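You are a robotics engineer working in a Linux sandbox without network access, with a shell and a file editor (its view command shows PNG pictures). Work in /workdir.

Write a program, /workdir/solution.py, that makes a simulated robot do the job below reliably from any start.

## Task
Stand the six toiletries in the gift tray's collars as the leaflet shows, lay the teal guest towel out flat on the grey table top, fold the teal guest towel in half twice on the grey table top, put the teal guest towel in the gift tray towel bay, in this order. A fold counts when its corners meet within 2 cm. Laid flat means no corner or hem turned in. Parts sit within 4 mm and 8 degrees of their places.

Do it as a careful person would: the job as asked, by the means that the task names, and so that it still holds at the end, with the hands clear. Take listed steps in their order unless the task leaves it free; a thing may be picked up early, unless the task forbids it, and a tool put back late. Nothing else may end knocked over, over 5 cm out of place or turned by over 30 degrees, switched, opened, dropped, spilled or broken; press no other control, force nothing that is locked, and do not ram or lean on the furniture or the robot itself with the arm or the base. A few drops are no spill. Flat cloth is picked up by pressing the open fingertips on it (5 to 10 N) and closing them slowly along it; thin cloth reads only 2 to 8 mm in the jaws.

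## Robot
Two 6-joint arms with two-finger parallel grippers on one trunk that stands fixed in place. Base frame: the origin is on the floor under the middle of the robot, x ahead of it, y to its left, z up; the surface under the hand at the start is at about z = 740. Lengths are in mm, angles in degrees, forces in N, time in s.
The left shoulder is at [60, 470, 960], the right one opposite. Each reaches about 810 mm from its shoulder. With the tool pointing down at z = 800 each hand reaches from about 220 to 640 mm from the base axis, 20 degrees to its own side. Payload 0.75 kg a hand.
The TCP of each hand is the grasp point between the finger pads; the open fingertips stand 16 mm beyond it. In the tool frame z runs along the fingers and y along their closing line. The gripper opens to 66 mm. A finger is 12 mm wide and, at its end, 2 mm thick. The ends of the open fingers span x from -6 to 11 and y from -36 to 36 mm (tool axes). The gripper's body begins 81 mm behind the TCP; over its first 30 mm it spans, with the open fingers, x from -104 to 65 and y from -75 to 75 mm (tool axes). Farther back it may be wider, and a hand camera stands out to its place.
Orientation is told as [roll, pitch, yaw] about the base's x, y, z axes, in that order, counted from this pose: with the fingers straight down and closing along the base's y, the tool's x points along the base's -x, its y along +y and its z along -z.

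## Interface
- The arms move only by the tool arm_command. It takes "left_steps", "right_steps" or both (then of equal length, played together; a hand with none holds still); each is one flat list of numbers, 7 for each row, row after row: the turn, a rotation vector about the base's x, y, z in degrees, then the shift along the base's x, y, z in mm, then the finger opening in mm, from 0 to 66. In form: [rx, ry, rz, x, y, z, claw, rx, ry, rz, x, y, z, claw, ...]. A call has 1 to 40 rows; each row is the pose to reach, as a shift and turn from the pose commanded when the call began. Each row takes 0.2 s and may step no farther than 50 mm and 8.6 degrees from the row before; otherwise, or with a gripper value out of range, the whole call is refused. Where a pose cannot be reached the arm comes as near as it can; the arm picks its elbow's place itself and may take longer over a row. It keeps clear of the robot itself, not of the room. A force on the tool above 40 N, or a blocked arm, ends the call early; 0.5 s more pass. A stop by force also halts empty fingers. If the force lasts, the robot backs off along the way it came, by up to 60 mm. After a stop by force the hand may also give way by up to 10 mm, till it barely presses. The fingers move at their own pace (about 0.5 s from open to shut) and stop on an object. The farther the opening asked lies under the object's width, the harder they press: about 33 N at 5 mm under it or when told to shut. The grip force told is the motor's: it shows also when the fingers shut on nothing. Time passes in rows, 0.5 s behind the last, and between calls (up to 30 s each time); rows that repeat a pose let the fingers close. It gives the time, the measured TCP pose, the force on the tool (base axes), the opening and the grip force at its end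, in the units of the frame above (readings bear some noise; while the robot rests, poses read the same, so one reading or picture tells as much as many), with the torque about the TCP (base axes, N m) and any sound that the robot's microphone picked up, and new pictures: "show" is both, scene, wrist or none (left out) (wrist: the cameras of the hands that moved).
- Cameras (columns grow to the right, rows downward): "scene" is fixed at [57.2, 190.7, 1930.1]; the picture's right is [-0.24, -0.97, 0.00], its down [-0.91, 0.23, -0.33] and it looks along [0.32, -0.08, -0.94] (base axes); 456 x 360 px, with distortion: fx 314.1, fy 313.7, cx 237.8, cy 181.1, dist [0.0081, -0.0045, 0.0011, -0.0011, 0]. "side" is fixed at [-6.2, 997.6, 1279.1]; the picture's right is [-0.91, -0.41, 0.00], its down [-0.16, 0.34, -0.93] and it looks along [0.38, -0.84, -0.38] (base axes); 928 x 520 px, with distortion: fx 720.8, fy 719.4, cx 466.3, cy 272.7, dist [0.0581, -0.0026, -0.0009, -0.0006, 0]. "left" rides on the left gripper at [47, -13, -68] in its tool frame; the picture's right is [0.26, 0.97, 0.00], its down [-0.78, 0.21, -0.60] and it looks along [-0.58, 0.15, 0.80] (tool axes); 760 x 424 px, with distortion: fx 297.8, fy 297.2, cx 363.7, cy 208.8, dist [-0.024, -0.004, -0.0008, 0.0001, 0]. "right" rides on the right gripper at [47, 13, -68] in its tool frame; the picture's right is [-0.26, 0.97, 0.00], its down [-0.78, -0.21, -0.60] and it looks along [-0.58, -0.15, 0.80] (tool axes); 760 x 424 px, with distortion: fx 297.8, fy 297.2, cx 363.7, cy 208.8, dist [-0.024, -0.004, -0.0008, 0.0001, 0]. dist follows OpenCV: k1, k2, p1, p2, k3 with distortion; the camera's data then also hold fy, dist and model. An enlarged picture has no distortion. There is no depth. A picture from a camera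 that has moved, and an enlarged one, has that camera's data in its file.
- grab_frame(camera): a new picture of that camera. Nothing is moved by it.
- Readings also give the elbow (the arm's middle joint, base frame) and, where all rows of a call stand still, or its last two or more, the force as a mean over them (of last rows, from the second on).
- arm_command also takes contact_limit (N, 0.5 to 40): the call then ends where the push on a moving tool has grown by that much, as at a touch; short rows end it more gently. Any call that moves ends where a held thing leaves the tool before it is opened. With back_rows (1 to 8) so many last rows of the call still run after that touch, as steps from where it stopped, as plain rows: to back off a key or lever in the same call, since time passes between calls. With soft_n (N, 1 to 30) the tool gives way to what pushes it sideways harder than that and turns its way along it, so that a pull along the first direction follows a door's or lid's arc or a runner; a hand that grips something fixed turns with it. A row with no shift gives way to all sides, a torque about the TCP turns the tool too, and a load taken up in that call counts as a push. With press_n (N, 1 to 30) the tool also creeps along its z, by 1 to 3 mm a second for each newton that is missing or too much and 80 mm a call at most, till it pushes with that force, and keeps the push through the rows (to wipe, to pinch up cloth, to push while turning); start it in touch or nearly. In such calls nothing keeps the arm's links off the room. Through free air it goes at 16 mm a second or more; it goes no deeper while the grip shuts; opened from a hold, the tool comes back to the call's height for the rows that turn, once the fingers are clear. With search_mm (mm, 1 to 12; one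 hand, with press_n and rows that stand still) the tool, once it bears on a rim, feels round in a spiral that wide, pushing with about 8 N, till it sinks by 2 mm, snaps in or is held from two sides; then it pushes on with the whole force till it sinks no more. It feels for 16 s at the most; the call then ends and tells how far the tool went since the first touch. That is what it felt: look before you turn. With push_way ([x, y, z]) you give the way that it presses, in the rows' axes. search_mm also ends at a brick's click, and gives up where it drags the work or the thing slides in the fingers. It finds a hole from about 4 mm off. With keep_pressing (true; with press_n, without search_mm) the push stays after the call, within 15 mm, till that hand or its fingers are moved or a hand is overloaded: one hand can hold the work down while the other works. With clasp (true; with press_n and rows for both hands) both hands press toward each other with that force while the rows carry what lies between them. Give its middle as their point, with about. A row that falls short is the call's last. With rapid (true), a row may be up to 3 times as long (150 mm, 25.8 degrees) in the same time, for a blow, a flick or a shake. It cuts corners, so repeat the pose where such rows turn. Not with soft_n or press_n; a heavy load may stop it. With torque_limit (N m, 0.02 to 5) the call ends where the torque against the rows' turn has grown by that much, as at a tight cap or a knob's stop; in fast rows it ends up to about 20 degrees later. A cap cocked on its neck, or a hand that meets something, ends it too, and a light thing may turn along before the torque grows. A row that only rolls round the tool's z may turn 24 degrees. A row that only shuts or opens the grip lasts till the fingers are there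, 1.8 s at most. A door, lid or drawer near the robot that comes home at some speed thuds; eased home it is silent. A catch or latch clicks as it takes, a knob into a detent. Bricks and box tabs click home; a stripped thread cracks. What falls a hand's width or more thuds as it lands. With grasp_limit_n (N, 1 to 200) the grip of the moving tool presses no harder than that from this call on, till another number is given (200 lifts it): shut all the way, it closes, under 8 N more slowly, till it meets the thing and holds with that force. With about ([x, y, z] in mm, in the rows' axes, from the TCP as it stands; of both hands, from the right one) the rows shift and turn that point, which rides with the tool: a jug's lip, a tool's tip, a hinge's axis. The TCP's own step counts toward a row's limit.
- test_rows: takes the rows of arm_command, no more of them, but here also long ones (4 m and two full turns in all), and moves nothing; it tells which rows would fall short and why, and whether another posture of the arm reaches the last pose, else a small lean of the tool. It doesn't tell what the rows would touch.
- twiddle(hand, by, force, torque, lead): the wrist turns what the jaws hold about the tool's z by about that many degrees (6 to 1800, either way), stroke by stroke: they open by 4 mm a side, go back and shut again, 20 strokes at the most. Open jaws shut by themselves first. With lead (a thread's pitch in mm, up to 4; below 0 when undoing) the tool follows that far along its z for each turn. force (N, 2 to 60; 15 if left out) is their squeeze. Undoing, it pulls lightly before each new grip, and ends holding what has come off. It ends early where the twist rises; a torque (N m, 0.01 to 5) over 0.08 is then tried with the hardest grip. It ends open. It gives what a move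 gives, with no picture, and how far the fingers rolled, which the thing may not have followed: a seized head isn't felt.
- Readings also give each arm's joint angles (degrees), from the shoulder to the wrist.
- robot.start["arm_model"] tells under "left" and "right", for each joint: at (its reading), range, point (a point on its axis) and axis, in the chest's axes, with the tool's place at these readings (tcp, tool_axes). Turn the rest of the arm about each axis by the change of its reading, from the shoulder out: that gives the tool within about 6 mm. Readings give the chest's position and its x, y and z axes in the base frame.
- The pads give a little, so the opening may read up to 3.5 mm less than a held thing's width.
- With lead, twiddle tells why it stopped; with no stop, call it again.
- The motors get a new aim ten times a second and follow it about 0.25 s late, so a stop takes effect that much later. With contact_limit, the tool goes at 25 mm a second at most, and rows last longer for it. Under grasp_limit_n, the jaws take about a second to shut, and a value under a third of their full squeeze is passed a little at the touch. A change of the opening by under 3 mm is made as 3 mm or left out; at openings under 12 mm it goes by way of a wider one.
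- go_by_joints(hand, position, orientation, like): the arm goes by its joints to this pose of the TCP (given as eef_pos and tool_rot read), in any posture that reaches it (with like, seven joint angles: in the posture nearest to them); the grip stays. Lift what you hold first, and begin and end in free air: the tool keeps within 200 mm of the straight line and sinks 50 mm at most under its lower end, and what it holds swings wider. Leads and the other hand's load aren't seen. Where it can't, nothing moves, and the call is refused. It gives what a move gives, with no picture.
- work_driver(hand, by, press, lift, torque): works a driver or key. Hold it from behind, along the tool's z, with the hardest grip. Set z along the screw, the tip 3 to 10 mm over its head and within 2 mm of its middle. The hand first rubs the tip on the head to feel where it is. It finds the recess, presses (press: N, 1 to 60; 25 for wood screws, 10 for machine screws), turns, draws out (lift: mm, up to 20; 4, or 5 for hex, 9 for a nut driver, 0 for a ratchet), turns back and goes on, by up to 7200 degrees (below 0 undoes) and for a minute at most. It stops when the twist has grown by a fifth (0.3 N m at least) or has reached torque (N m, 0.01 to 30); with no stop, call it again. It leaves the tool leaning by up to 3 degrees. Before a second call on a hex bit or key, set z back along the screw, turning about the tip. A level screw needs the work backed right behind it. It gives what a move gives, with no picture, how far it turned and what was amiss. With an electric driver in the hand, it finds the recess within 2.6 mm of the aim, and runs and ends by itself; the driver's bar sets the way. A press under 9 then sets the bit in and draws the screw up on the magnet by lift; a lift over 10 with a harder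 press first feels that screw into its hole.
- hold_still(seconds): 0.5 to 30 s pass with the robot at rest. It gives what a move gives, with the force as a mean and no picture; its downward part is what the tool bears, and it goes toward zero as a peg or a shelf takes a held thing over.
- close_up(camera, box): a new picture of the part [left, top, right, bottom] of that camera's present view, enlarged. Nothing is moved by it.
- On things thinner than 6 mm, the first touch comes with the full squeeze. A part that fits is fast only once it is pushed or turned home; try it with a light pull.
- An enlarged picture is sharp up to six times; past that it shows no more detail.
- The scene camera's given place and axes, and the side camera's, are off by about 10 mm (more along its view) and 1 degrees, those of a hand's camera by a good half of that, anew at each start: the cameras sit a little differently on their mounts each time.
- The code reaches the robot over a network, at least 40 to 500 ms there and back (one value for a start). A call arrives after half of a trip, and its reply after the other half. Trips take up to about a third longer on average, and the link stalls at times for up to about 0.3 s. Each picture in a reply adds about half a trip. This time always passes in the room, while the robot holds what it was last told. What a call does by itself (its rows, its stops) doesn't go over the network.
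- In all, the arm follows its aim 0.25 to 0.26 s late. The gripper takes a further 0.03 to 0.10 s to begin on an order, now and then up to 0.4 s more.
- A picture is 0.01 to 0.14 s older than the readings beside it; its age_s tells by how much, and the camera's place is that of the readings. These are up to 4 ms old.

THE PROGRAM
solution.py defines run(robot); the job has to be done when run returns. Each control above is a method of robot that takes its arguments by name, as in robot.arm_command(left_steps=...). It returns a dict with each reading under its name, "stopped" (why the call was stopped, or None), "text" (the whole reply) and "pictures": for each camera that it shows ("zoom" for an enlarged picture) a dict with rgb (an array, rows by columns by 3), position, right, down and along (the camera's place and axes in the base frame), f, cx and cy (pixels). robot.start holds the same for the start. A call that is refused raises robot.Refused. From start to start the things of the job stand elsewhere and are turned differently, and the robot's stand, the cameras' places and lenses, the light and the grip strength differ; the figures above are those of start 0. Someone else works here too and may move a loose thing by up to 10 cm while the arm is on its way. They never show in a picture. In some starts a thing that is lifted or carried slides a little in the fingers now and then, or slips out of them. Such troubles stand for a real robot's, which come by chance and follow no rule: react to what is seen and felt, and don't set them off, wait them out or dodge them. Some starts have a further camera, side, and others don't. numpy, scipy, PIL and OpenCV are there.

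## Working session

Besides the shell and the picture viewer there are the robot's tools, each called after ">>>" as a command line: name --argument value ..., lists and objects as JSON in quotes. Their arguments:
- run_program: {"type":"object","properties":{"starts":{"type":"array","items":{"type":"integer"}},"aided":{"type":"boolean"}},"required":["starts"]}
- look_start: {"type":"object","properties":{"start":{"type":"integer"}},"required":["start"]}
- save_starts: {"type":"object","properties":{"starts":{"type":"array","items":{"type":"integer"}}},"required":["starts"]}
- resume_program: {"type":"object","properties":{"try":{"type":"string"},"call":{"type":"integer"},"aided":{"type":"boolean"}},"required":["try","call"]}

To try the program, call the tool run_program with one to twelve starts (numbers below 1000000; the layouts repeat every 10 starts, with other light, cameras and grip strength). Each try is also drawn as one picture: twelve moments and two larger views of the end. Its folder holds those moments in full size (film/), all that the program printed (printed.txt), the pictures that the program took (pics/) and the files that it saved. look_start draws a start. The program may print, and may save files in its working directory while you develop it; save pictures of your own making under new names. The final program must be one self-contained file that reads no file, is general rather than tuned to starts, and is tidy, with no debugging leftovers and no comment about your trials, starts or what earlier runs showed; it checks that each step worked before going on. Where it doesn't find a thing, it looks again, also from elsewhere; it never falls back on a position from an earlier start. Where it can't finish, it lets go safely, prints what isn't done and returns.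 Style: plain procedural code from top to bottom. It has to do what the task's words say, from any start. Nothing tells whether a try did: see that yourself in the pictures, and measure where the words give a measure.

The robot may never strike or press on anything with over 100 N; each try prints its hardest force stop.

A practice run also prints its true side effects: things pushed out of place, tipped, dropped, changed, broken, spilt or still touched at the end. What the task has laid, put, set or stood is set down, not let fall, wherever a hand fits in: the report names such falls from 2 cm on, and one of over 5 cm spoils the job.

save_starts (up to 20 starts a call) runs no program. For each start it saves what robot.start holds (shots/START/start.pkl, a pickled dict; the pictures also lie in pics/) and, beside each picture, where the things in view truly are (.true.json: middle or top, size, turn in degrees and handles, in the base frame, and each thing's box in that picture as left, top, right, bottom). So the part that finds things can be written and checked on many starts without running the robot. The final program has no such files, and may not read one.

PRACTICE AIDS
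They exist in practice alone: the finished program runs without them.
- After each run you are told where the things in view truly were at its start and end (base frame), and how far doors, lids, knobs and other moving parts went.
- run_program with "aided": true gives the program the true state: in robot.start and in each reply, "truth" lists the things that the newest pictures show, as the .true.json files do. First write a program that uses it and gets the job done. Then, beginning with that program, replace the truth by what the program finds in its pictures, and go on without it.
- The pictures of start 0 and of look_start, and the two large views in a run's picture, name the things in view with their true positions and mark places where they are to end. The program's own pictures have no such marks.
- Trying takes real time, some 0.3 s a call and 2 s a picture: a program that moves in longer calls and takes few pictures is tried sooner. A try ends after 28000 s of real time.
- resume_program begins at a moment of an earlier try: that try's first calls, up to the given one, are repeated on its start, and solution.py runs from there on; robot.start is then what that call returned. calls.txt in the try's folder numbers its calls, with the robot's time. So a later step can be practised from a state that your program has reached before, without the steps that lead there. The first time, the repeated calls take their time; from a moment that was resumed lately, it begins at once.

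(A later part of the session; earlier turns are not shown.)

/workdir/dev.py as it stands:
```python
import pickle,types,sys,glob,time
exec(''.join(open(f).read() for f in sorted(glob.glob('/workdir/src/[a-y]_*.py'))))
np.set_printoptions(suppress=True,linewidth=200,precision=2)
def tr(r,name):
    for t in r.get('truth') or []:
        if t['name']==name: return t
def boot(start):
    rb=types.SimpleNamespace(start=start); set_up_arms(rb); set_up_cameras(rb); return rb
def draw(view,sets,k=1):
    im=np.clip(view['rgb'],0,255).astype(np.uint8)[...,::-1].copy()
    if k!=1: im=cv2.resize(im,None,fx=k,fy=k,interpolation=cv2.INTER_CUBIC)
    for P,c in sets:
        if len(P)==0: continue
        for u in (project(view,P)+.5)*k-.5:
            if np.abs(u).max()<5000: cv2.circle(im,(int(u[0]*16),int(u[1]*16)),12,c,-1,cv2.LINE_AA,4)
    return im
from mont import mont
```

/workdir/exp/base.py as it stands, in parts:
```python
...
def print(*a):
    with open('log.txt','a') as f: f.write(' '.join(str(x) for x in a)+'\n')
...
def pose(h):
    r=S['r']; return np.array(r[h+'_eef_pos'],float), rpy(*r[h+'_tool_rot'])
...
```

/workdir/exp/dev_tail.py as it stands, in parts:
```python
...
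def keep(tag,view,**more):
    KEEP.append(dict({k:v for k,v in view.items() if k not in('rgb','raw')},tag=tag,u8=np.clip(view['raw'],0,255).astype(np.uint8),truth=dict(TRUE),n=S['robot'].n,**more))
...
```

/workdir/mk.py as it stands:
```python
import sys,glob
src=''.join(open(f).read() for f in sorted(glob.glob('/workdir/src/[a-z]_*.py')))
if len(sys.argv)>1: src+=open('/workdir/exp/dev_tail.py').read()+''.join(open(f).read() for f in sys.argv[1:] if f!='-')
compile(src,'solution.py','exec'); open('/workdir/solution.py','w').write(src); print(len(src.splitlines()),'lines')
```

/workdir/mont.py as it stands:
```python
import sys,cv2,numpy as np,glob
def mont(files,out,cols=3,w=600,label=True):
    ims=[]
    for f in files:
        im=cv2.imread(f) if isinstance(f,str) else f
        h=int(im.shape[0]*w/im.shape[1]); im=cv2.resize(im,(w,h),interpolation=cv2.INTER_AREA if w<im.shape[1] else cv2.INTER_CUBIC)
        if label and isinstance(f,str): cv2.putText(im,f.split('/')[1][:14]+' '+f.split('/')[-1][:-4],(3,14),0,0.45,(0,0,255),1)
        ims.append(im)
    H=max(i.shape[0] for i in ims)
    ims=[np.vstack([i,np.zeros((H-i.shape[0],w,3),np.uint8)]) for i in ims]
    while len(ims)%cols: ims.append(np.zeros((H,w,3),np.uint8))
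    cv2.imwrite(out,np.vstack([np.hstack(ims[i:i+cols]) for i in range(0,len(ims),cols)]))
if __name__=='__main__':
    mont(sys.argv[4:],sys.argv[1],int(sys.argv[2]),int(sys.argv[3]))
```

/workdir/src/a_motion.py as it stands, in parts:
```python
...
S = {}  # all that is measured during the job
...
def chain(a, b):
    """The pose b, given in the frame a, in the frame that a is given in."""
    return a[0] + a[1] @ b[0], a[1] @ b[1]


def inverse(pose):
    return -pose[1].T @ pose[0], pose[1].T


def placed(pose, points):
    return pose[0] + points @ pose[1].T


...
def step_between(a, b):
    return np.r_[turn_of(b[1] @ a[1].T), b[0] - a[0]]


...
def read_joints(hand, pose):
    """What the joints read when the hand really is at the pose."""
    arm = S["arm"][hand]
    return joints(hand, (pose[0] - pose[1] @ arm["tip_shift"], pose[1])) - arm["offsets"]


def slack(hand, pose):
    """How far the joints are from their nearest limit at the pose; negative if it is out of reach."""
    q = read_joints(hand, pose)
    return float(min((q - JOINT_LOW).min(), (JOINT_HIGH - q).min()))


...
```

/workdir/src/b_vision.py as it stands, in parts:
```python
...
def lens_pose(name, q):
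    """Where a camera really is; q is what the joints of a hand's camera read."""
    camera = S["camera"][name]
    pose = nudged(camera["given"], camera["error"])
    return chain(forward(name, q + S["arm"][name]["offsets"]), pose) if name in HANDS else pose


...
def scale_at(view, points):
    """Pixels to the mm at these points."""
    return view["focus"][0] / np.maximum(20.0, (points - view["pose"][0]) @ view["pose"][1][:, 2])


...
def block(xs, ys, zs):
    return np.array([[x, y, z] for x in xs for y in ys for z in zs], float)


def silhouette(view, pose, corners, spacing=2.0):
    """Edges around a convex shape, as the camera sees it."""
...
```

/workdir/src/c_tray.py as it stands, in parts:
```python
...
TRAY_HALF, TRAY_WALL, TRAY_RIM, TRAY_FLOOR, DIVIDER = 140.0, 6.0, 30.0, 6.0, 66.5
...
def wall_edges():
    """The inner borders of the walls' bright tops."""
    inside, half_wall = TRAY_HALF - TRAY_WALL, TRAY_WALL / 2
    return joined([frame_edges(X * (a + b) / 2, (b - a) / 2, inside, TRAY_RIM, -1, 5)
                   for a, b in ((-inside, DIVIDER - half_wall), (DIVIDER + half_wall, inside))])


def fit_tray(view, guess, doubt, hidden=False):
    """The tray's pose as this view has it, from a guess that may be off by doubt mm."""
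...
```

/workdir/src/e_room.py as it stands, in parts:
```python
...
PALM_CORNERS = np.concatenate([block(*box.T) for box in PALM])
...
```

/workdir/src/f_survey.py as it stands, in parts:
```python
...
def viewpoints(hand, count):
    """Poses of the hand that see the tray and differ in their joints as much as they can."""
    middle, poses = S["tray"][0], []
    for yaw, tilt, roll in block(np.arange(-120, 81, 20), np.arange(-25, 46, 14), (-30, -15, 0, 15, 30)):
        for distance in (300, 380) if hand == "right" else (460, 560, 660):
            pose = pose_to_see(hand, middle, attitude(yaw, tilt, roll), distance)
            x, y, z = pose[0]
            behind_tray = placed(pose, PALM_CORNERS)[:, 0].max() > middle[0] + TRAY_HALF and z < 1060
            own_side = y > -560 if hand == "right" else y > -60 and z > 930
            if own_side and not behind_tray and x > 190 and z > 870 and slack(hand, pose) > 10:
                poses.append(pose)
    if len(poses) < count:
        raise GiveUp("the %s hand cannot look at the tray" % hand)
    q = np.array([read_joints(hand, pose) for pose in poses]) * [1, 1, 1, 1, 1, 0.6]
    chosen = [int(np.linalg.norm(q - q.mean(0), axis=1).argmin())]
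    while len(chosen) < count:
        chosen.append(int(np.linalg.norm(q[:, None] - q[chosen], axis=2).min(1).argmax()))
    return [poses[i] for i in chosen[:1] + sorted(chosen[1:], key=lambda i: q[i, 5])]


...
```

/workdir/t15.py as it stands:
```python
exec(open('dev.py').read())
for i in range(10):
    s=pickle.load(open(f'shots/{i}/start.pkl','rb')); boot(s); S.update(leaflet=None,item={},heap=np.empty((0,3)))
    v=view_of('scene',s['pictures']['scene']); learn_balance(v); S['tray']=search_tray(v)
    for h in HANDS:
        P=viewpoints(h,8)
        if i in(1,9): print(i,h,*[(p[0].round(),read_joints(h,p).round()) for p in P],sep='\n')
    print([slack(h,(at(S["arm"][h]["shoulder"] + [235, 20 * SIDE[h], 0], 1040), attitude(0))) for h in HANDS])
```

```bash
cd /workdir && python3 - <<'EOF'
s=open('src/f_survey.py').read()
a=s.index('            x, y, z = pose[0]'); b=s.index('                poses.append(pose)')
s=s[:a]+'''            corners = np.r_[placed(pose, PALM_CORNERS), [pose[0]]]
            low, high = corners.min(0), corners.max(0)
            behind_tray = high[0] > middle[0] + TRAY_HALF and low[2] < 1060
            free = (low > ([90, -640, 890] if hand == "right" else [90, -120, 930])).all() and not behind_tray
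            if free and slack(hand, pose) > 10 and abs(read_joints(hand, pose)[5]) < 115:
'''+s[b:]
open('src/f_survey.py','w').write(s)
EOF
python3 t15.py | head -20; python3 mk.py exp/e4.py
```

```text
[33.646660389660966, 33.64689972729781]
1
left
(array([ 318.,   82., 1007.]), array([-49.,  14.,  -1., -19.,  52.,  39.]))
(array([263., -77., 991.]), array([-66.,  34., -25., -13.,  49., -36.]))
(array([ 335.,   11., 1088.]), array([-52.,  39., -56., -17.,  92.,   7.]))
(array([ 445.,  123., 1133.]), array([-36.,  36., -61., -15.,  97.,  78.]))
(array([236., 209., 941.]), array([-35., -12.,  47., -63.,  36.,  78.]))
(array([466.,  26., 933.]), array([-38.,  48., -38., -31.,  62.,  88.]))
(array([415., 246., 941.]), array([-10.,  25.,   5., -51.,  71.,  98.]))
(array([379., 136., 938.]), array([-36.,  15.,  16., -48.,  32., 112.]))
1
right
(array([ 342., -290.,  924.]), array([33.,  9., 15., -1., 63., 13.]))
(array([ 305., -436.,  941.]), array([ -5., -19.,  40.,  19.,  53., -92.]))
(array([ 403., -264., 1022.]), array([ 40.,  33., -33., -17., 109., -43.]))
(array([ 264., -175.,  944.]), array([ 68.,  27.,  -8., -22.,  92.,  52.]))
(array([ 356., -297.,  929.]), array([20., -6., 40., 38., 26., 77.]))
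(array([ 457., -296., 1022.]), array([ 12.,  18., -11.,  24.,  75., 108.]))
(array([ 314., -220.,  897.]), array([ 55.,   9.,  24., -25.,  45., 109.]))
946 lines
Traceback (most recent call last):
  File "/workdir/t15.py", line 6, in <module>
    P=viewpoints(h,8)
  File "<string>", line 857, in viewpoints
GiveUp: the left hand cannot look at the tray
```

>>> run_program --starts '[0,4,7,9]' --aided true

```text
start 0: the program ran to its end; ended at 81 s after 77 calls; force stops 0; side effects: none; picture: runs/007_start0/film.png
truly, at the start (base frame, mm): small shower gel bottle middle [404.0, 226.0, 783.0], turned 6.0 degrees; small bath foam bottle middle [337.0, 403.0, 783.0], turned -108.0 degrees; rose soap carton middle [345.0, 283.0, 775.0], turned -160.0 degrees; body butter jar middle [664.0, 196.0, 760.0], turned 5.0 degrees; lip balm stick middle [549.0, 191.0, 773.0], turned -90.0 degrees; bath oil vial middle [565.0, 140.0, 772.0], turned -149.0 degrees; teal guest towel middle [350.0, -66.0, 762.0], its own corners [[333.0, 12.0, 743.0], [299.0, -99.0, 747.0], [292.0, -217.0, 749.0], [383.0, 17.0, 746.0]], 25% lying open; grey table top top [528.0, -100.0, 740.0], turned 90.0 degrees; gift tray towel bay top [328.0, -410.0, 746.0], turned 90.0 degrees; gift tray middle [363.0, -410.0, 755.0], turned -90.0 degrees; gift set leaflet middle [665.0, -140.0, 873.0], turned -96.0 degrees; folded orange t-shirt middle [369.0, 1030.0, 791.0], turned -90.0 degrees; folded orange t-shirt middle [370.0, 1025.0, 771.0], turned -89.0 degrees; folded orange t-shirt middle [368.0, 1032.0, 750.0], turned -91.0 degrees
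truly, at the end (base frame, mm): small shower gel bottle middle [404.0, 226.0, 783.0], turned 6.0 degrees; small bath foam bottle middle [337.0, 403.0, 783.0], turned -108.0 degrees; rose soap carton middle [345.0, 283.0, 775.0], turned -160.0 degrees; body butter jar middle [664.0, 196.0, 760.0], turned 5.0 degrees; lip balm stick middle [549.0, 191.0, 773.0], turned -90.0 degrees; bath oil vial middle [565.0, 140.0, 772.0], turned -149.0 degrees; teal guest towel middle [350.0, -66.0, 762.0], its own corners [[333.0, 12.0, 743.0], [299.0, -99.0, 747.0], [292.0, -217.0, 749.0], [383.0, 17.0, 746.0]], 25% lying open; grey table top top [528.0, -100.0, 740.0], turned 90.0 degrees; gift tray towel bay top [328.0, -410.0, 746.0], turned 90.0 degrees; gift tray middle [363.0, -410.0, 755.0], turned -90.0 degrees; gift set leaflet middle [665.0, -140.0, 873.0], turned -96.0 degrees; bath bead box middle [798.0, 500.0, 777.0], turned -97.0 degrees

start 4: the program ran to its end; ended at 92 s after 83 calls; force stops 0; side effects: none; picture: runs/007_start4/film.png
truly, at the start (base frame, mm): small shower gel bottle middle [235.0, 135.0, 783.0], turned 0.0 degrees; small bath foam bottle middle [358.0, 194.0, 783.0], turned -62.0 degrees; rose soap carton middle [485.0, 322.0, 775.0], turned -39.0 degrees; body butter jar middle [384.0, 310.0, 760.0], turned 85.0 degrees; lip balm stick middle [307.0, 203.0, 773.0], turned -31.0 degrees; bath oil vial middle [424.0, 175.0, 772.0], turned 145.0 degrees; teal guest towel middle [437.0, -62.0, 763.0], its own corners [[453.0, 15.0, 743.0], [384.0, -62.0, 743.0], [354.0, -191.0, 746.0], [492.0, 0.0, 776.0]], 23% lying open; grey table top top [528.0, -100.0, 740.0], turned 90.0 degrees; gift tray towel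 bay top [328.0, -410.0, 746.0], turned 90.0 degrees; gift set leaflet middle [630.0, -201.0, 873.0], turned -92.0 degrees; gift tray middle [363.0, -410.0, 755.0], turned -90.0 degrees
truly, at the end (base frame, mm): small shower gel bottle middle [235.0, 135.0, 783.0], turned 0.0 degrees; small bath foam bottle middle [358.0, 194.0, 783.0], turned -62.0 degrees; rose soap carton middle [485.0, 322.0, 775.0], turned -39.0 degrees; body butter jar middle [384.0, 310.0, 760.0], turned 85.0 degrees; lip balm stick middle [307.0, 203.0, 773.0], turned -31.0 degrees; bath oil vial middle [424.0, 175.0, 772.0], turned 145.0 degrees; teal guest towel middle [437.0, -62.0, 763.0], its own corners [[453.0, 15.0, 743.0], [384.0, -62.0, 743.0], [354.0, -191.0, 746.0], [492.0, 0.0, 776.0]], 23% lying open; grey table top top [528.0, -100.0, 740.0], turned 90.0 degrees; gift tray towel bay top [328.0, -410.0, 746.0], turned 90.0 degrees; gift tray middle [363.0, -410.0, 755.0], turned -90.0 degrees; gift set leaflet middle [630.0, -201.0, 873.0], turned -92.0 degrees

start 7: the program ran to its end; ended at 135 s after 89 calls; force stops 0; side effects: none; picture: runs/007_start7/film.png
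truly, at the start (base frame, mm): small shower gel bottle middle [601.0, 364.0, 783.0], turned 160.0 degrees; small bath foam bottle middle [347.0, 56.0, 783.0], turned -140.0 degrees; rose soap carton middle [392.0, 288.0, 775.0], turned -168.0 degrees; body butter jar middle [484.0, 290.0, 760.0], turned -180.0 degrees; lip balm stick middle [403.0, 89.0, 773.0], turned -122.0 degrees; bath oil vial middle [569.0, 123.0, 772.0], turned -107.0 degrees; teal guest towel middle [491.0, 12.0, 763.0], its own corners [[491.0, 92.0, 743.0], [435.0, 4.0, 743.0], [422.0, -125.0, 748.0], [542.0, 89.0, 748.0]], 23% lying open; grey table top top [578.0, -50.0, 740.0], turned 90.0 degrees; gift tray towel bay top [378.0, -360.0, 746.0], turned 90.0 degrees; gift tray middle [413.0, -360.0, 755.0], turned -90.0 degrees; gift set leaflet middle [747.0, -27.0, 873.0], turned -77.0 degrees
truly, at the end (base frame, mm): small shower gel bottle middle [601.0, 364.0, 783.0], turned 160.0 degrees; small bath foam bottle middle [347.0, 56.0, 783.0], turned -140.0 degrees; rose soap carton middle [392.0, 288.0, 775.0], turned -168.0 degrees; body butter jar middle [484.0, 290.0, 760.0], turned -180.0 degrees; lip balm stick middle [403.0, 89.0, 773.0], turned -122.0 degrees; bath oil vial middle [569.0, 123.0, 772.0], turned -107.0 degrees; teal guest towel middle [491.0, 12.0, 763.0], its own corners [[491.0, 92.0, 743.0], [435.0, 4.0, 743.0], [422.0, -125.0, 748.0], [542.0, 89.0, 748.0]], 23% lying open; grey table top top [578.0, -50.0, 740.0], turned 90.0 degrees; gift tray towel bay top [378.0, -360.0, 746.0], turned 90.0 degrees; gift set leaflet middle [747.0, -27.0, 873.0], turned -77.0 degrees; gift tray middle [413.0, -360.0, 755.0], turned -90.0 degrees

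start 9: the program ran to its end; ended at 94 s after 80 calls; force stops 0; side effects: none; picture: runs/007_start9/film.png
truly, at the start (base frame, mm): small shower gel bottle middle [323.0, 174.0, 783.0], turned -100.0 degrees; small bath foam bottle middle [418.0, 210.0, 783.0], turned 65.0 degrees; rose soap carton middle [560.0, 125.0, 775.0], turned 84.0 degrees; body butter jar middle [418.0, 56.0, 760.0], turned 114.0 degrees; lip balm stick middle [387.0, -16.0, 773.0], turned 167.0 degrees; bath oil vial middle [488.0, 65.0, 772.0], turned 117.0 degrees; teal guest towel middle [510.0, -163.0, 763.0], its own corners [[491.0, -81.0, 743.0], [454.0, -178.0, 743.0], [457.0, -306.0, 749.0], [539.0, -93.0, 750.0]], 23% lying open; grey table top top [578.0, -150.0, 740.0], turned 90.0 degrees; gift tray towel bay top [378.0, -460.0, 746.0], turned 90.0 degrees; gift tray middle [413.0, -460.0, 755.0], turned -90.0 degrees
truly, at the end (base frame, mm): small shower gel bottle middle [323.0, 174.0, 783.0], turned -100.0 degrees; small bath foam bottle middle [418.0, 210.0, 783.0], turned 65.0 degrees; rose soap carton middle [560.0, 125.0, 775.0], turned 84.0 degrees; body butter jar middle [418.0, 56.0, 760.0], turned 114.0 degrees; lip balm stick middle [387.0, -16.0, 773.0], turned 167.0 degrees; bath oil vial middle [488.0, 65.0, 772.0], turned 117.0 degrees; teal guest towel middle [510.0, -163.0, 763.0], its own corners [[491.0, -81.0, 743.0], [454.0, -178.0, 743.0], [457.0, -306.0, 749.0], [539.0, -93.0, 750.0]], 23% lying open; grey table top top [578.0, -150.0, 740.0], turned 90.0 degrees; gift tray towel bay top [378.0, -460.0, 746.0], turned 90.0 degrees; gift tray middle [413.0, -460.0, 755.0], turned -90.0 degrees; gift set leaflet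 middle [804.0, -147.0, 873.0], turned -87.0 degrees
```

```bash
cd /workdir; for s in 0 4 7 9; do echo == $s; grep -v '^#' runs/007_start$s/log.txt | cut -c1-260; done; grep '^#' runs/007_start7/log.txt | tail -22 | cut -c1-200
```

```text
== 0
tray [ 380. -445.  740.] {'name': 'gift tray', 'centre': [363.0, -410.0, 755.0], 'size': [280.0, 280.0, 30.0], 'yaw': -90.0, 'tilt': 0, 'foot_top_z': [740.0, 770.0]}
(array([ 1.2, 13.1,  1.9,  1.9,  1.3,  1. ,  8.4,  0.1,  0.1,  0.6,  0.9,  1.3,  1.6,  1.2,  0.8,  0.7,  1.1]), [False, True, True, True, True, True, True, True, True, True, True, True, True, True, True, True, True, True]) [ 356.5 -413.7  740. ] -0.34268353707
left [-1.6  0.3 -0.6  3.5  1.   2. ] [-0.1  0.1  0.1 -8.3 -2.7  9.2] [0.  0.4 3.1]
right [-0.1 -0.1  0.  -1.2  2.2  0.8] [-0.2 -0.1  0.   3.9  1.   2.3] [ 1.7 -0.6 -0.1]
[ 1.  -0.  -0.7 -5.7  1.9 -7.4]
leaflet (array([ 671.3, -146.7,  740. ]), -94.0) {'name': 'gift set leaflet', 'centre': [665.0, -140.0, 873.0], 'size': [420.0, 193.0, 265.0], 'yaw': -96.0, 'tilt': 0, 'foot_top_z': [740.0, 1005.0]}
  err [ 0.2  0.1 -0.4  0.2 -0.4  0.1]
shower gel [ 0.1 -0.1 -0.   1.9 -2.9 -2. ] 0.47802197802197804
  err [-0.   0.2  0.2 -0.1 -0.8 -0.7]
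shower gel [ 0.  -0.1  0.   0.8 -2.  -1.6] 0.5480225988700564
  err [ 0.  -0.2 -0.1  0.9  0.5  1.7]
bath foam [-0.   0.2 -0.   2.9 -0.8 -1. ] 0.5519125683060109
  err [-0.4  0.2 -0.5  0.2 -0.8  1.1]
bath foam [-0.4  0.  -0.   2.2 -0.8 -0.9] 0.5810055865921788
  err [-0.4 -0.1 -0.3 -0.7 -0.1  0.9]
soap [-0.3 -0.1 -0.1  0.8 -2.1 -3.1] 1.0
  err [ 0.   0.2 -0.2  0.3 -0.7 -0.1]
soap [-0.1 -0.1 -0.1 -0.  -2.  -3. ] 0.6153846153846154
  err [ 0.1  0.2  0.1  0.5 -1.1 -1.4]
lip balm [-0.2 -0.   0.  -1.8 -3.  -0.9] 0.907563025210084
  err [-0.2  0.1 -0.1 -1.4 -0.3 -0.8]
lip balm [-0.2 -0.1 -0.  -1.3 -3.1 -1. ] 1.0
  err [ 0.2 -0.1 -0.1  0.8  1.2 -0.8]
bath oil [-0.2 -0.1 -0.  -2.6 -2.1  0.3] 0.7352941176470589
== 4
tray [ 345. -385.  740.] {'name': 'gift tray', 'centre': [363.0, -410.0, 755.0], 'size': [280.0, 280.0, 30.0], 'yaw': -90.0, 'tilt': 0, 'foot_top_z': [740.0, 770.0]}
(array([0.9, 3. , 2.1, 1.9, 1.1, 1.7, 2.3, 0. , 0.3, 1.9, 2.6, 1.2, 0.4, 0.6, 1.4, 1.7]), [True, True, True, True, True, True, True, False, True, True, True, True, True, True, True, True, True, False]) [ 367.2 -408.7  740. ] -0.4561654092893455
left [ 0.9  0.  -0.2 -4.2 -2.6 -1.7] [ 0.2 -0.3 -0.1  8.6 -2.1 -4.3] [ 8.2  1.5 -6.7]
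right [-1.4 -0.4  0.3  3.8 -1.2 -1.3] [ 0.1  0.3 -0.1  7.4 -0.2 -8.6] [ 1.4  0.2 -0.5]
[-0.9 -0.2 -0.3 14.8  7.4 -1.6]
leaflet (array([ 646.5, -205. ,  740. ]), -90.0) {'name': 'gift set leaflet', 'centre': [630.0, -201.0, 873.0], 'size': [420.0, 193.0, 265.0], 'yaw': -92.0, 'tilt': 0, 'foot_top_z': [740.0, 1005.0]}
  err [ 0.2  0.2 -0.1 -0.2 -0.2 -0.5]
shower gel [ 0.1 -0.1 -0.   9.3 -3.4 -0.2] 0.4371584699453552
  err [-0.1 -0.3  0.  -0.5  0.9 -0.3]
shower gel [ 0.  -0.1  0.   8.1 -1.1  0.1] 0.5251396648044693
  err [ 0.  -0.1 -0.2  0.9  0.4 -0.4]
bath foam [-0.1  0.   0.   9.5 -4.3  1.2] 0.532967032967033
  err [-0.   0.1 -0.5  0.5 -1.1  0.5]
bath foam [ 0.6 -0.1  0.   7.2 -1.2  1. ] 0.6685393258426966
  err [ 0.  -0.4  0.8  0.4 -0.6  0.6]
soap [ 0.2 -0.  -0.   5.7 -2.8  3.6] 0.9333333333333333
  err [ 0.1 -0.1 -0.5 -0.8  0.9 -0.1]
soap [ 0.  -0.1 -0.2  5.  -3.1  3.8] 0.7846153846153846
  err [-0.1 -0.2  0.  -0.9  1.1 -0.1]
body butter [ 0.   0.   0.  -3.  -0.4 -0.4] 0.13986013986013987
  err [ 0.  -0.1 -0.1  1.  -0.1  0.6]
body butter [-0.   0.  -0.   6.9 -2.8  1.3] 0.4
  err [-0.7 -0.3  0.4  0.6  0.9  1.2]
lip balm [ 0.2  0.2 -0.   6.8 -1.1  3.4] 0.9024390243902439
  err [ 0.2 -0.1  0.4  0.9  1.  -0.3]
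lip balm [ 0.2  0.2  0.   5.6 -0.5  3.2] 1.0
  err [ 0.1  0.3 -0.1 -0.3  0.5 -1.7]
bath oil [ 0.1  0.   0.   7.5 -3.8  1. ] 0.45
  err [ 0.1  0.   0.1 -0.7  0.3 -1.5]
bath oil [-0.3  0.   0.   7.9 -4.2 -0.4] 0.5606060606060606
== 7
tray [ 430. -365.  740.] {'name': 'gift tray', 'centre': [413.0, -360.0, 755.0], 'size': [280.0, 280.0, 30.0], 'yaw': -90.0, 'tilt': 0, 'foot_top_z': [740.0, 770.0]}
(array([ 2.2,  4.9, 11.3,  2. ,  0.9,  6.9,  1.9,  1.9, 10.9, 43.2,  0.4,  1.1,  1.4,  1. ,  2. ,  1. ,  0.3,  1.4]), [True, True, True, True, True, True, True, True, True, True, True, True, True, True, True, True, True, True]) [ 411.6 -359.6  740. ] -0.400672
left [-0.2  0.   0.   0.2 -0.4 -0.4] [-0.3  0.1 -0.  -3.5  4.4 -0.7] [ 3.5  1.  -1.3]
right [-1.1 -0.1 -0.1  2.7  0.7  0.9] [-0.3 -0.   0.1 -6.6 -7.   8.6] [ 2.9  1.2 -1.4]
[-0.7  4.3 -1.4 79.8 11.7 12.9]
leaflet (array([753.6, -26.7, 740. ]), -76.0) {'name': 'gift set leaflet', 'centre': [747.0, -27.0, 873.0], 'size': [420.0, 193.0, 265.0], 'yaw': -77.0, 'tilt': 0, 'foot_top_z': [740.0, 1005.0]}
  err [-0.2 -0.1  0.3 -0.4 -0.8 -0.2]
shower gel [ 0.   0.   0.   2.4 -0.4 -0.9] 0.4010989010989011
  err [ 0.2  0.4 -0.1  0.2 -0.4 -0.4]
shower gel [ 0.2 -0.  -0.   0.7  0.5  0.1] 0.5888888888888889
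  err [-0.   0.2  0.  -0.2 -0.2 -0.4]
bath foam [ 0.1  0.1 -0.  -0.3  1.3  0.2] 0.6538461538461539
  err [ 0.2  0.1 -0.  -0.3 -0.4 -1.5]
bath foam [-0.2  0.1  0.   0.4  0.2  0.5] 0.5423728813559322
  err [-0.  -0.2 -0.2 -0.4  0.1 -0.3]
soap [-0.1  0.  -0.5  0.6  0.9 -0.6] 0.9948717948717949
  err [ 0.5  0.3  0.2 -0.5 -0.  -2.4]
soap [-1.8 -0.6 -0.2  1.4 -1.  -0.9] 0.8
  err [-0.2  0.1 -0.1  0.3 -0.2 -0.5]
body butter [-0.  -0.1  0.  -1.7  1.1  2.5] 0.5683453237410072
  err [ 0.1  0.1  0.2 -0.5 -1.1 -1.2]
body butter [-0.  -0.  -0.  -1.   0.9  1.5] 0.5714285714285714
  err [-0.1  0.1 -0.1 -0.7  0.2  1.2]
lip balm [ 0.1  0.1  0.  -0.4  1.5  1.9] 0.9067796610169492
  err [ 0.4  0.3 -0.  -0.3  0.4  1.4]
lip balm [ 0.   0.2 -0.   0.3  1.3  1.2] 1.0
  err [-0.   0.1  0.1 -0.   0.5 -1.5]
bath oil [ 0.2  0.1 -0.  -0.8  0.6  0.9] 0.7185185185185186
== 9
tray [ 415. -475.  740.] {'name': 'gift tray', 'centre': [413.0, -460.0, 755.0], 'size': [280.0, 280.0, 30.0], 'yaw': -90.0, 'tilt': 0, 'foot_top_z': [740.0, 770.0]}
(array([1.9, 2.4, 1.1, 1.7, 0.9, 1.1, 1.3, 3.7, 0.6, 0.3, 0.5, 1.4, 1.1, 1.3, 0.8, 1.6, 0.6, 0.9]), [True, True, True, True, True, True, True, True, True, True, True, True, True, True, True, True, True, True]) [ 415.7 -462.9  740. ] -0.22862694731272798
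left [ 0.4 -0.1 -0.1 -1.7 -1.  -0.7] [-0.2 -0.6 -0.1 -0.3  2.9  7. ] [2.9 0.5 0.8]
right [-0.3 -0.2 -0.2 -0.2 -0.4  0.2] [-0.3 -0.8 -0.   3.7  2.6 -9.2] [ 2.7 -0.4  1. ]
[  1.3   5.9  -0.5  96.6 -21.4 -35.7]
leaflet (array([ 826.4, -156.6,  740. ]), -88.0) None
  err [ 0.1  0.1 -0.  -0.9  0.4 -0.9]
shower gel [ 0.3 -0.1 -0.   6.2 -2.2 -0.4] 0.483695652173913
  err [ 0.   0.   0.   0.1  0.4 -1.7]
shower gel [ 0.4 -0.2 -0.   5.5 -0.7  0.2] 0.547486033519553
  err [ 0.1 -0.   0.2 -0.1 -1.4 -0.9]
bath foam [ 0.1 -0.1 -0.   4.5 -1.1 -0.7] 0.6648351648351648
  err [ 0.2  0.   0.1  0.3  0.1 -0. ]
bath foam [-0.1  0.   0.   5.3 -1.3 -0.2] 0.480225988700565
  err [ 0.3 -0.   0.3  1.1 -0.4  1.2]
soap [-0.  -0.6 -0.2  4.2 -1.6 -1.1] 0.9282051282051282
  err [ 0.1  0.3  0.2  0.6  0.2 -2.3]
body butter [-0.1 -0.1  0.   2.4 -0.7  1.7] 0.5594405594405595
  err [ 0.1 -0.3 -0.4  0.2 -0.2 -0. ]
body butter [-0.   0.  -0.   3.1 -1.4  1.2] 0.5045871559633027
  err [ 0.2 -0.1 -0.   0.9  0.9 -1.6]
lip balm [ 0.1  0.1  0.   3.3 -1.4  0.2] 0.9090909090909091
  err [ 0.1  0.1  0.1  0.6 -0.4 -0.4]
lip balm [-0.1  0.   0.   3.6 -1.5  0.8] 1.0
  err [ 0.2 -0.1 -0.3 -0.9  0.5 -1.7]
bath oil [ 0.   0.1 -0.   3.4 -1.9  0.7] 0.7352941176470589
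#68 t=113 real=139 move<settle l n=1 [339.  317.  854.7] F=[ 1.1 -0.4  3.6] o=66.0 g=0.0   
#69 close_up left look
#70 t=115 real=142 move<travel l n=2 [391.5 288.  847.6] F=[-8.   4.3  0.4] o=66.0 g=0.0   
#71 close_up left look
#72 t=117 real=145 move<travel l n=2 [428.1 315.2 849.3] F=[-10.    2.9   0.2] o=66.0 g=0.0   
#73 t=118 real=146 move<settle l n=1 [429.1 313.2 849.5] F=[-8.5  4.4  0. ] o=66.0 g=0.1   
#74 close_up left look
#75 t=120 real=148 move<travel l n=2 [483.5 288.9 848.8] F=[-10.3   5.8  -0.3] o=66.0 g=0.1   
#76 close_up left look
#77 t=123 real=152 move<travel l n=7 [362.1 133.8 852.2] F=[-8.3  8.3 -0.2] o=66.0 g=0.0   
#78 close_up left look
#79 t=124 real=155 move<travel l n=2 [402.8  89.9 846.3] F=[-8.4 10.4  0.4] o=66.0 g=0.1   
#80 t=126 real=156 move<settle l n=1 [404.1  87.4 850.4] F=[-3.7  3.9 -3.3] o=66.0 g=0.1   
#81 t=127 real=157 move<settle l n=1 [402.6  89.1 846.4] F=[ 12.  -12.6  -1.9] o=66.0 g=0.0   
#82 t=128 real=158 move<settle l n=1 [402.7  89.4 851.4] F=[-0.6 -0.1 -4.8] o=66.0 g=0.1   
#83 close_up left look
#84 t=130 real=161 move<travel l n=5 [523.1 159.1 850.7] F=[-16.1   9.5  -1.8] o=66.0 g=0.0   
#85 t=131 real=163 move<settle l n=1 [518.9 153.8 850.6] F=[0.  0.7 1.5] o=66.0 g=0.0   
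#86 t=132 real=163 move<settle l n=1 [516.5 155.9 848.1] F=[ 12.7 -10.    0.1] o=66.0 g=0.1   
#87 t=133 real=164 move<settle l n=1 [519.9 158.1 847.7] F=[16.5 -9.7 -1.4] o=66.0 g=0.0   
#88 t=134 real=165 move<settle l n=1 [519.4 157.3 848.5] F=[-1.1  1.4 -5. ] o=66.0 g=0.1   
#89 close_up left look
```

```bash
cd /workdir && cat >> dev.py <<'EOF'
NAMES={'bath foam':'small bath foam bottle','soap':'rose soap carton','shower gel':'small shower gel bottle','bath oil':'bath oil vial','lip balm':'lip balm stick','body butter':'body butter jar','towel':'teal guest towel','tray':'gift tray','leaflet':'gift set leaflet'}
def load(run):
    K,s=pickle.load(open(f'/workdir/runs/{run}/keep.pkl','rb')); S.clear(); S.update(s)
    for k in K:
        k['raw']=k['u8'].astype(np.float32); k['rgb']=k['raw']*S['camera'][k['name']]['balance'].astype(np.float32)
    return K
EOF
cat > t16.py <<'EOF'
exec(open('dev.py').read())
ims=[]
for st in (0,4,7,9):
    K=load(f'007_start{st}')
    for k in K:
        if k['tag']!='cal': continue
        p,share,f=fit_tray(k,k['tray'],45)
        ref=chain(k['pose'],chain(inverse(lens_pose(k['name'],k['q'])),S['tray']))
        print(st,k['name'],round(share,2),step_between(ref,p),scale_at(k,p[0]).round(2))
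        if k['name']=='scene' or np.abs(step_between(ref,p)[:3]).max()>1:
            box = block((-TRAY_HALF, TRAY_HALF), (-TRAY_HALF, TRAY_HALF), (0, TRAY_RIM))
            ims.append(draw(k,[(placed(p,silhouette(k,p,box,6)[0]),(0,0,255)),(placed(p,wall_edges()[0]),(255,0,0))]))
mont(ims,'v/a.png',4,440)
EOF
python3 t16.py
```

```text
0 right 0.22 [ -1.71   2.33  -1.52  50.55 -31.35 -49.27] 0.83
0 right 0.82 [-0.04  0.01 -0.06 -0.98  0.46  0.74] 0.78
0 right 0.76 [ 0.59 -1.79  0.3   2.33 -0.73 -6.59] 0.76
0 right 0.95 [ 0.24  0.2  -0.04 -0.94  0.28  0.52] 1.02
0 right 0.96 [ 0.23  0.13 -0.05 -1.01  0.72  1.13] 1.1
0 right 0.77 [-0.03  0.09 -0.18  0.76 -0.62  0.5 ] 0.91
0 right 0.95 [-0.01  0.02 -0.08 -0.32  0.3   0.77] 1.15
0 right 0.75 [-0.74 -1.08  0.44  0.9  -0.88 -5.62] 0.83
0 scene 0.98 [ 0.02  0.02 -0.01 -0.03  0.09  0.17] 0.68
0 scene 0.99 [-0.01  0.01  0.    0.05 -0.07 -0.08] 0.68
0 left 0.9 [-0.07 -0.05 -0.04 -0.51 -0.12  0.32] 1.37
0 left 0.87 [ 0.03 -0.08  0.06  0.74 -0.42 -0.31] 0.92
0 left 0.89 [-0.13 -0.16 -0.07  0.39 -0.8  -0.87] 0.99
0 left 0.88 [ 0.08  0.2  -0.05 -0.98  0.39  0.3 ] 0.92
0 left 0.89 [-0.05 -0.04 -0.07 -0.48  0.92 -0.37] 1.33
0 left 0.92 [-0.02  0.03  0.05  0.39 -0.06  0.66] 1.33
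0 left 0.89 [ 0.04  0.04  0.04 -0.06  0.59  0.43] 1.37
0 left 0.87 [ 0.09  0.13  0.04  0.54 -0.06 -0.06] 1.31
4 right 0.92 [-0.02 -0.13 -0.07 -0.48  0.48  0.16] 0.92
4 right 0.76 [-0.45 -0.   -0.14  0.72  0.3   0.86] 1.01
4 right 0.52 [-3.3  -0.37 -0.1  -0.33 -1.37 -2.99] 0.81
4 right 0.7 [ 0.23 -0.03  0.06  0.44  0.74 -0.14] 0.75
4 right 0.97 [-0.15 -0.13 -0.02 -0.45 -0.21 -0.06] 0.95
4 right 0.58 [-0.12 -0.09 -0.01  0.27 -1.31 -1.33] 0.71
4 right 0.93 [-0.3   0.11 -0.04 -0.35  0.91  0.49] 0.77
4 right 0.3 [ -0.08  -0.19   0.11 -77.04  -1.06  -3.25] 0.77
4 scene 0.71 [-0.01 -0.05  0.01  0.02 -0.06 -0.14] 0.73
4 scene 0.71 [ 0.05 -0.05  0.02 -0.05  0.02  0.06] 0.73
4 left 0.86 [ 0.23 -0.02  0.15 -0.58  0.56  0.23] 0.85
4 left 0.87 [ 0.06 -0.32  0.07 -0.35 -0.46 -0.63] 0.81
4 left 0.88 [-0.07 -0.06  0.04  0.29 -0.99 -0.44] 1.01
4 left 0.9 [ 0.    0.04  0.02  0.31 -0.16  0.21] 1.2
4 left 0.88 [ 0.04 -0.   -0.06 -0.5   0.26  0.35] 0.92
4 left 0.89 [-0.07  0.11 -0.17  0.54 -0.61  0.79] 1.19
4 left 0.85 [ 0.2   0.12 -0.02  0.36  0.69  0.04] 1.23
4 left 0.4 [ 2.55 -0.08 -0.84 16.   56.06 24.27] 1.32
7 right 0.96 [ 0.07  0.28 -0.17 -1.69  1.01  1.17] 1.08
7 right 0.77 [ 0.63 -0.5   0.43  1.62  1.96 -1.9 ] 1.07
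7 right 0.64 [-0.98 -1.64 -0.23  0.75 -0.78 -6.73] 0.82
7 right 0.96 [ 0.09 -0.01 -0.15 -0.89  0.17  1.57] 1.05
7 right 0.77 [-0.11  0.02 -0.07 -0.68 -0.18  0.16] 0.86
7 right 0.64 [-0.35 -0.83  0.03  1.17 -1.38 -5.59] 0.8
7 right 0.87 [-0.02 -0.    0.24  1.07  0.88  1.29] 0.96
7 right 0.94 [-0.05  0.09 -0.03 -1.51 -0.19  0.46] 0.82
7 scene 0.79 [-0.45 -0.3  -0.02 -6.95 -0.22 -9.85] 0.51
7 scene 0.75 [-0.42 10.94  0.02  4.02 -0.02  3.57] 0.52
7 left 0.83 [ 0.04  0.04  0.02  0.28 -0.3  -0.17] 1.02
7 left 0.72 [ 0.27 -0.13  0.12 -1.32  1.23  1.52] 0.81
7 left 0.81 [ 0.13 -0.17  0.14 -0.25 -0.76 -0.37] 0.94
7 left 0.86 [-0.08  0.1  -0.12  0.    0.29  0.44] 1.21
7 left 0.93 [-0.03  0.24 -0.07  0.57  0.19  0.3 ] 1.25
7 left 0.83 [ 0.11 -0.12  0.07 -0.23 -0.62 -0.11] 1.44
7 left 0.83 [ 0.04 -0.02  0.   -0.15 -0.03 -0.01] 1.23
7 left 0.87 [ 0.14  0.18 -0.    0.3   0.49  0.55] 1.25
9 right 0.72 [-0.17  0.03 -0.23  0.75  0.12 -0.5 ] 0.99
9 right 0.7 [-0.02  0.1   0.33 -0.54 -0.53  0.4 ] 0.96
9 right 0.74 [ 0.    0.04  0.04 -0.4   0.31  0.94] 0.78
9 right 0.7 [0.1  0.02 0.2  0.31 0.28 0.23] 0.95
9 right 0.69 [-0.05  0.09 -0.1   0.46 -0.08 -0.67] 0.98
9 right 0.86 [ 0.   -0.14  0.08 -0.52 -0.08  0.76] 0.81
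9 right 0.82 [-0.1   0.08 -0.17 -0.04  0.32 -0.34] 0.98
9 right 0.56 [ 0.45  0.   -0.07  0.08 -0.24 -0.91] 0.8
9 scene 0.77 [-0.03 -0.03  0.02 -0.08  0.03 -0.1 ] 0.65
9 scene 0.79 [-0.02 -0.04  0.01  0.02  0.06  0.17] 0.65
9 left 0.87 [-0.05  0.01 -0.07 -0.37  0.1  -0.01] 1.4
9 left 0.78 [ 0.02 -0.12  0.06  0.37 -1.17 -0.46] 0.96
9 left 0.85 [ 0.02 -0.14  0.06 -0.14 -0.68 -0.6 ] 0.97
9 left 0.8 [ 0.17 -0.05 -0.01 -0.5   0.26  0.25] 0.89
9 left 0.82 [-0.07  0.08 -0.1   0.2  -0.47 -0.03] 0.99
9 left 0.86 [0.07 0.18 0.03 0.48 0.74 0.72] 1.29
9 left 0.81 [ 0.07 -0.02 -0.01 -0.07  0.21  0.09] 1.28
9 left 0.85 [0.11 0.08 0.01 0.17 0.58 0.66] 1.33
```

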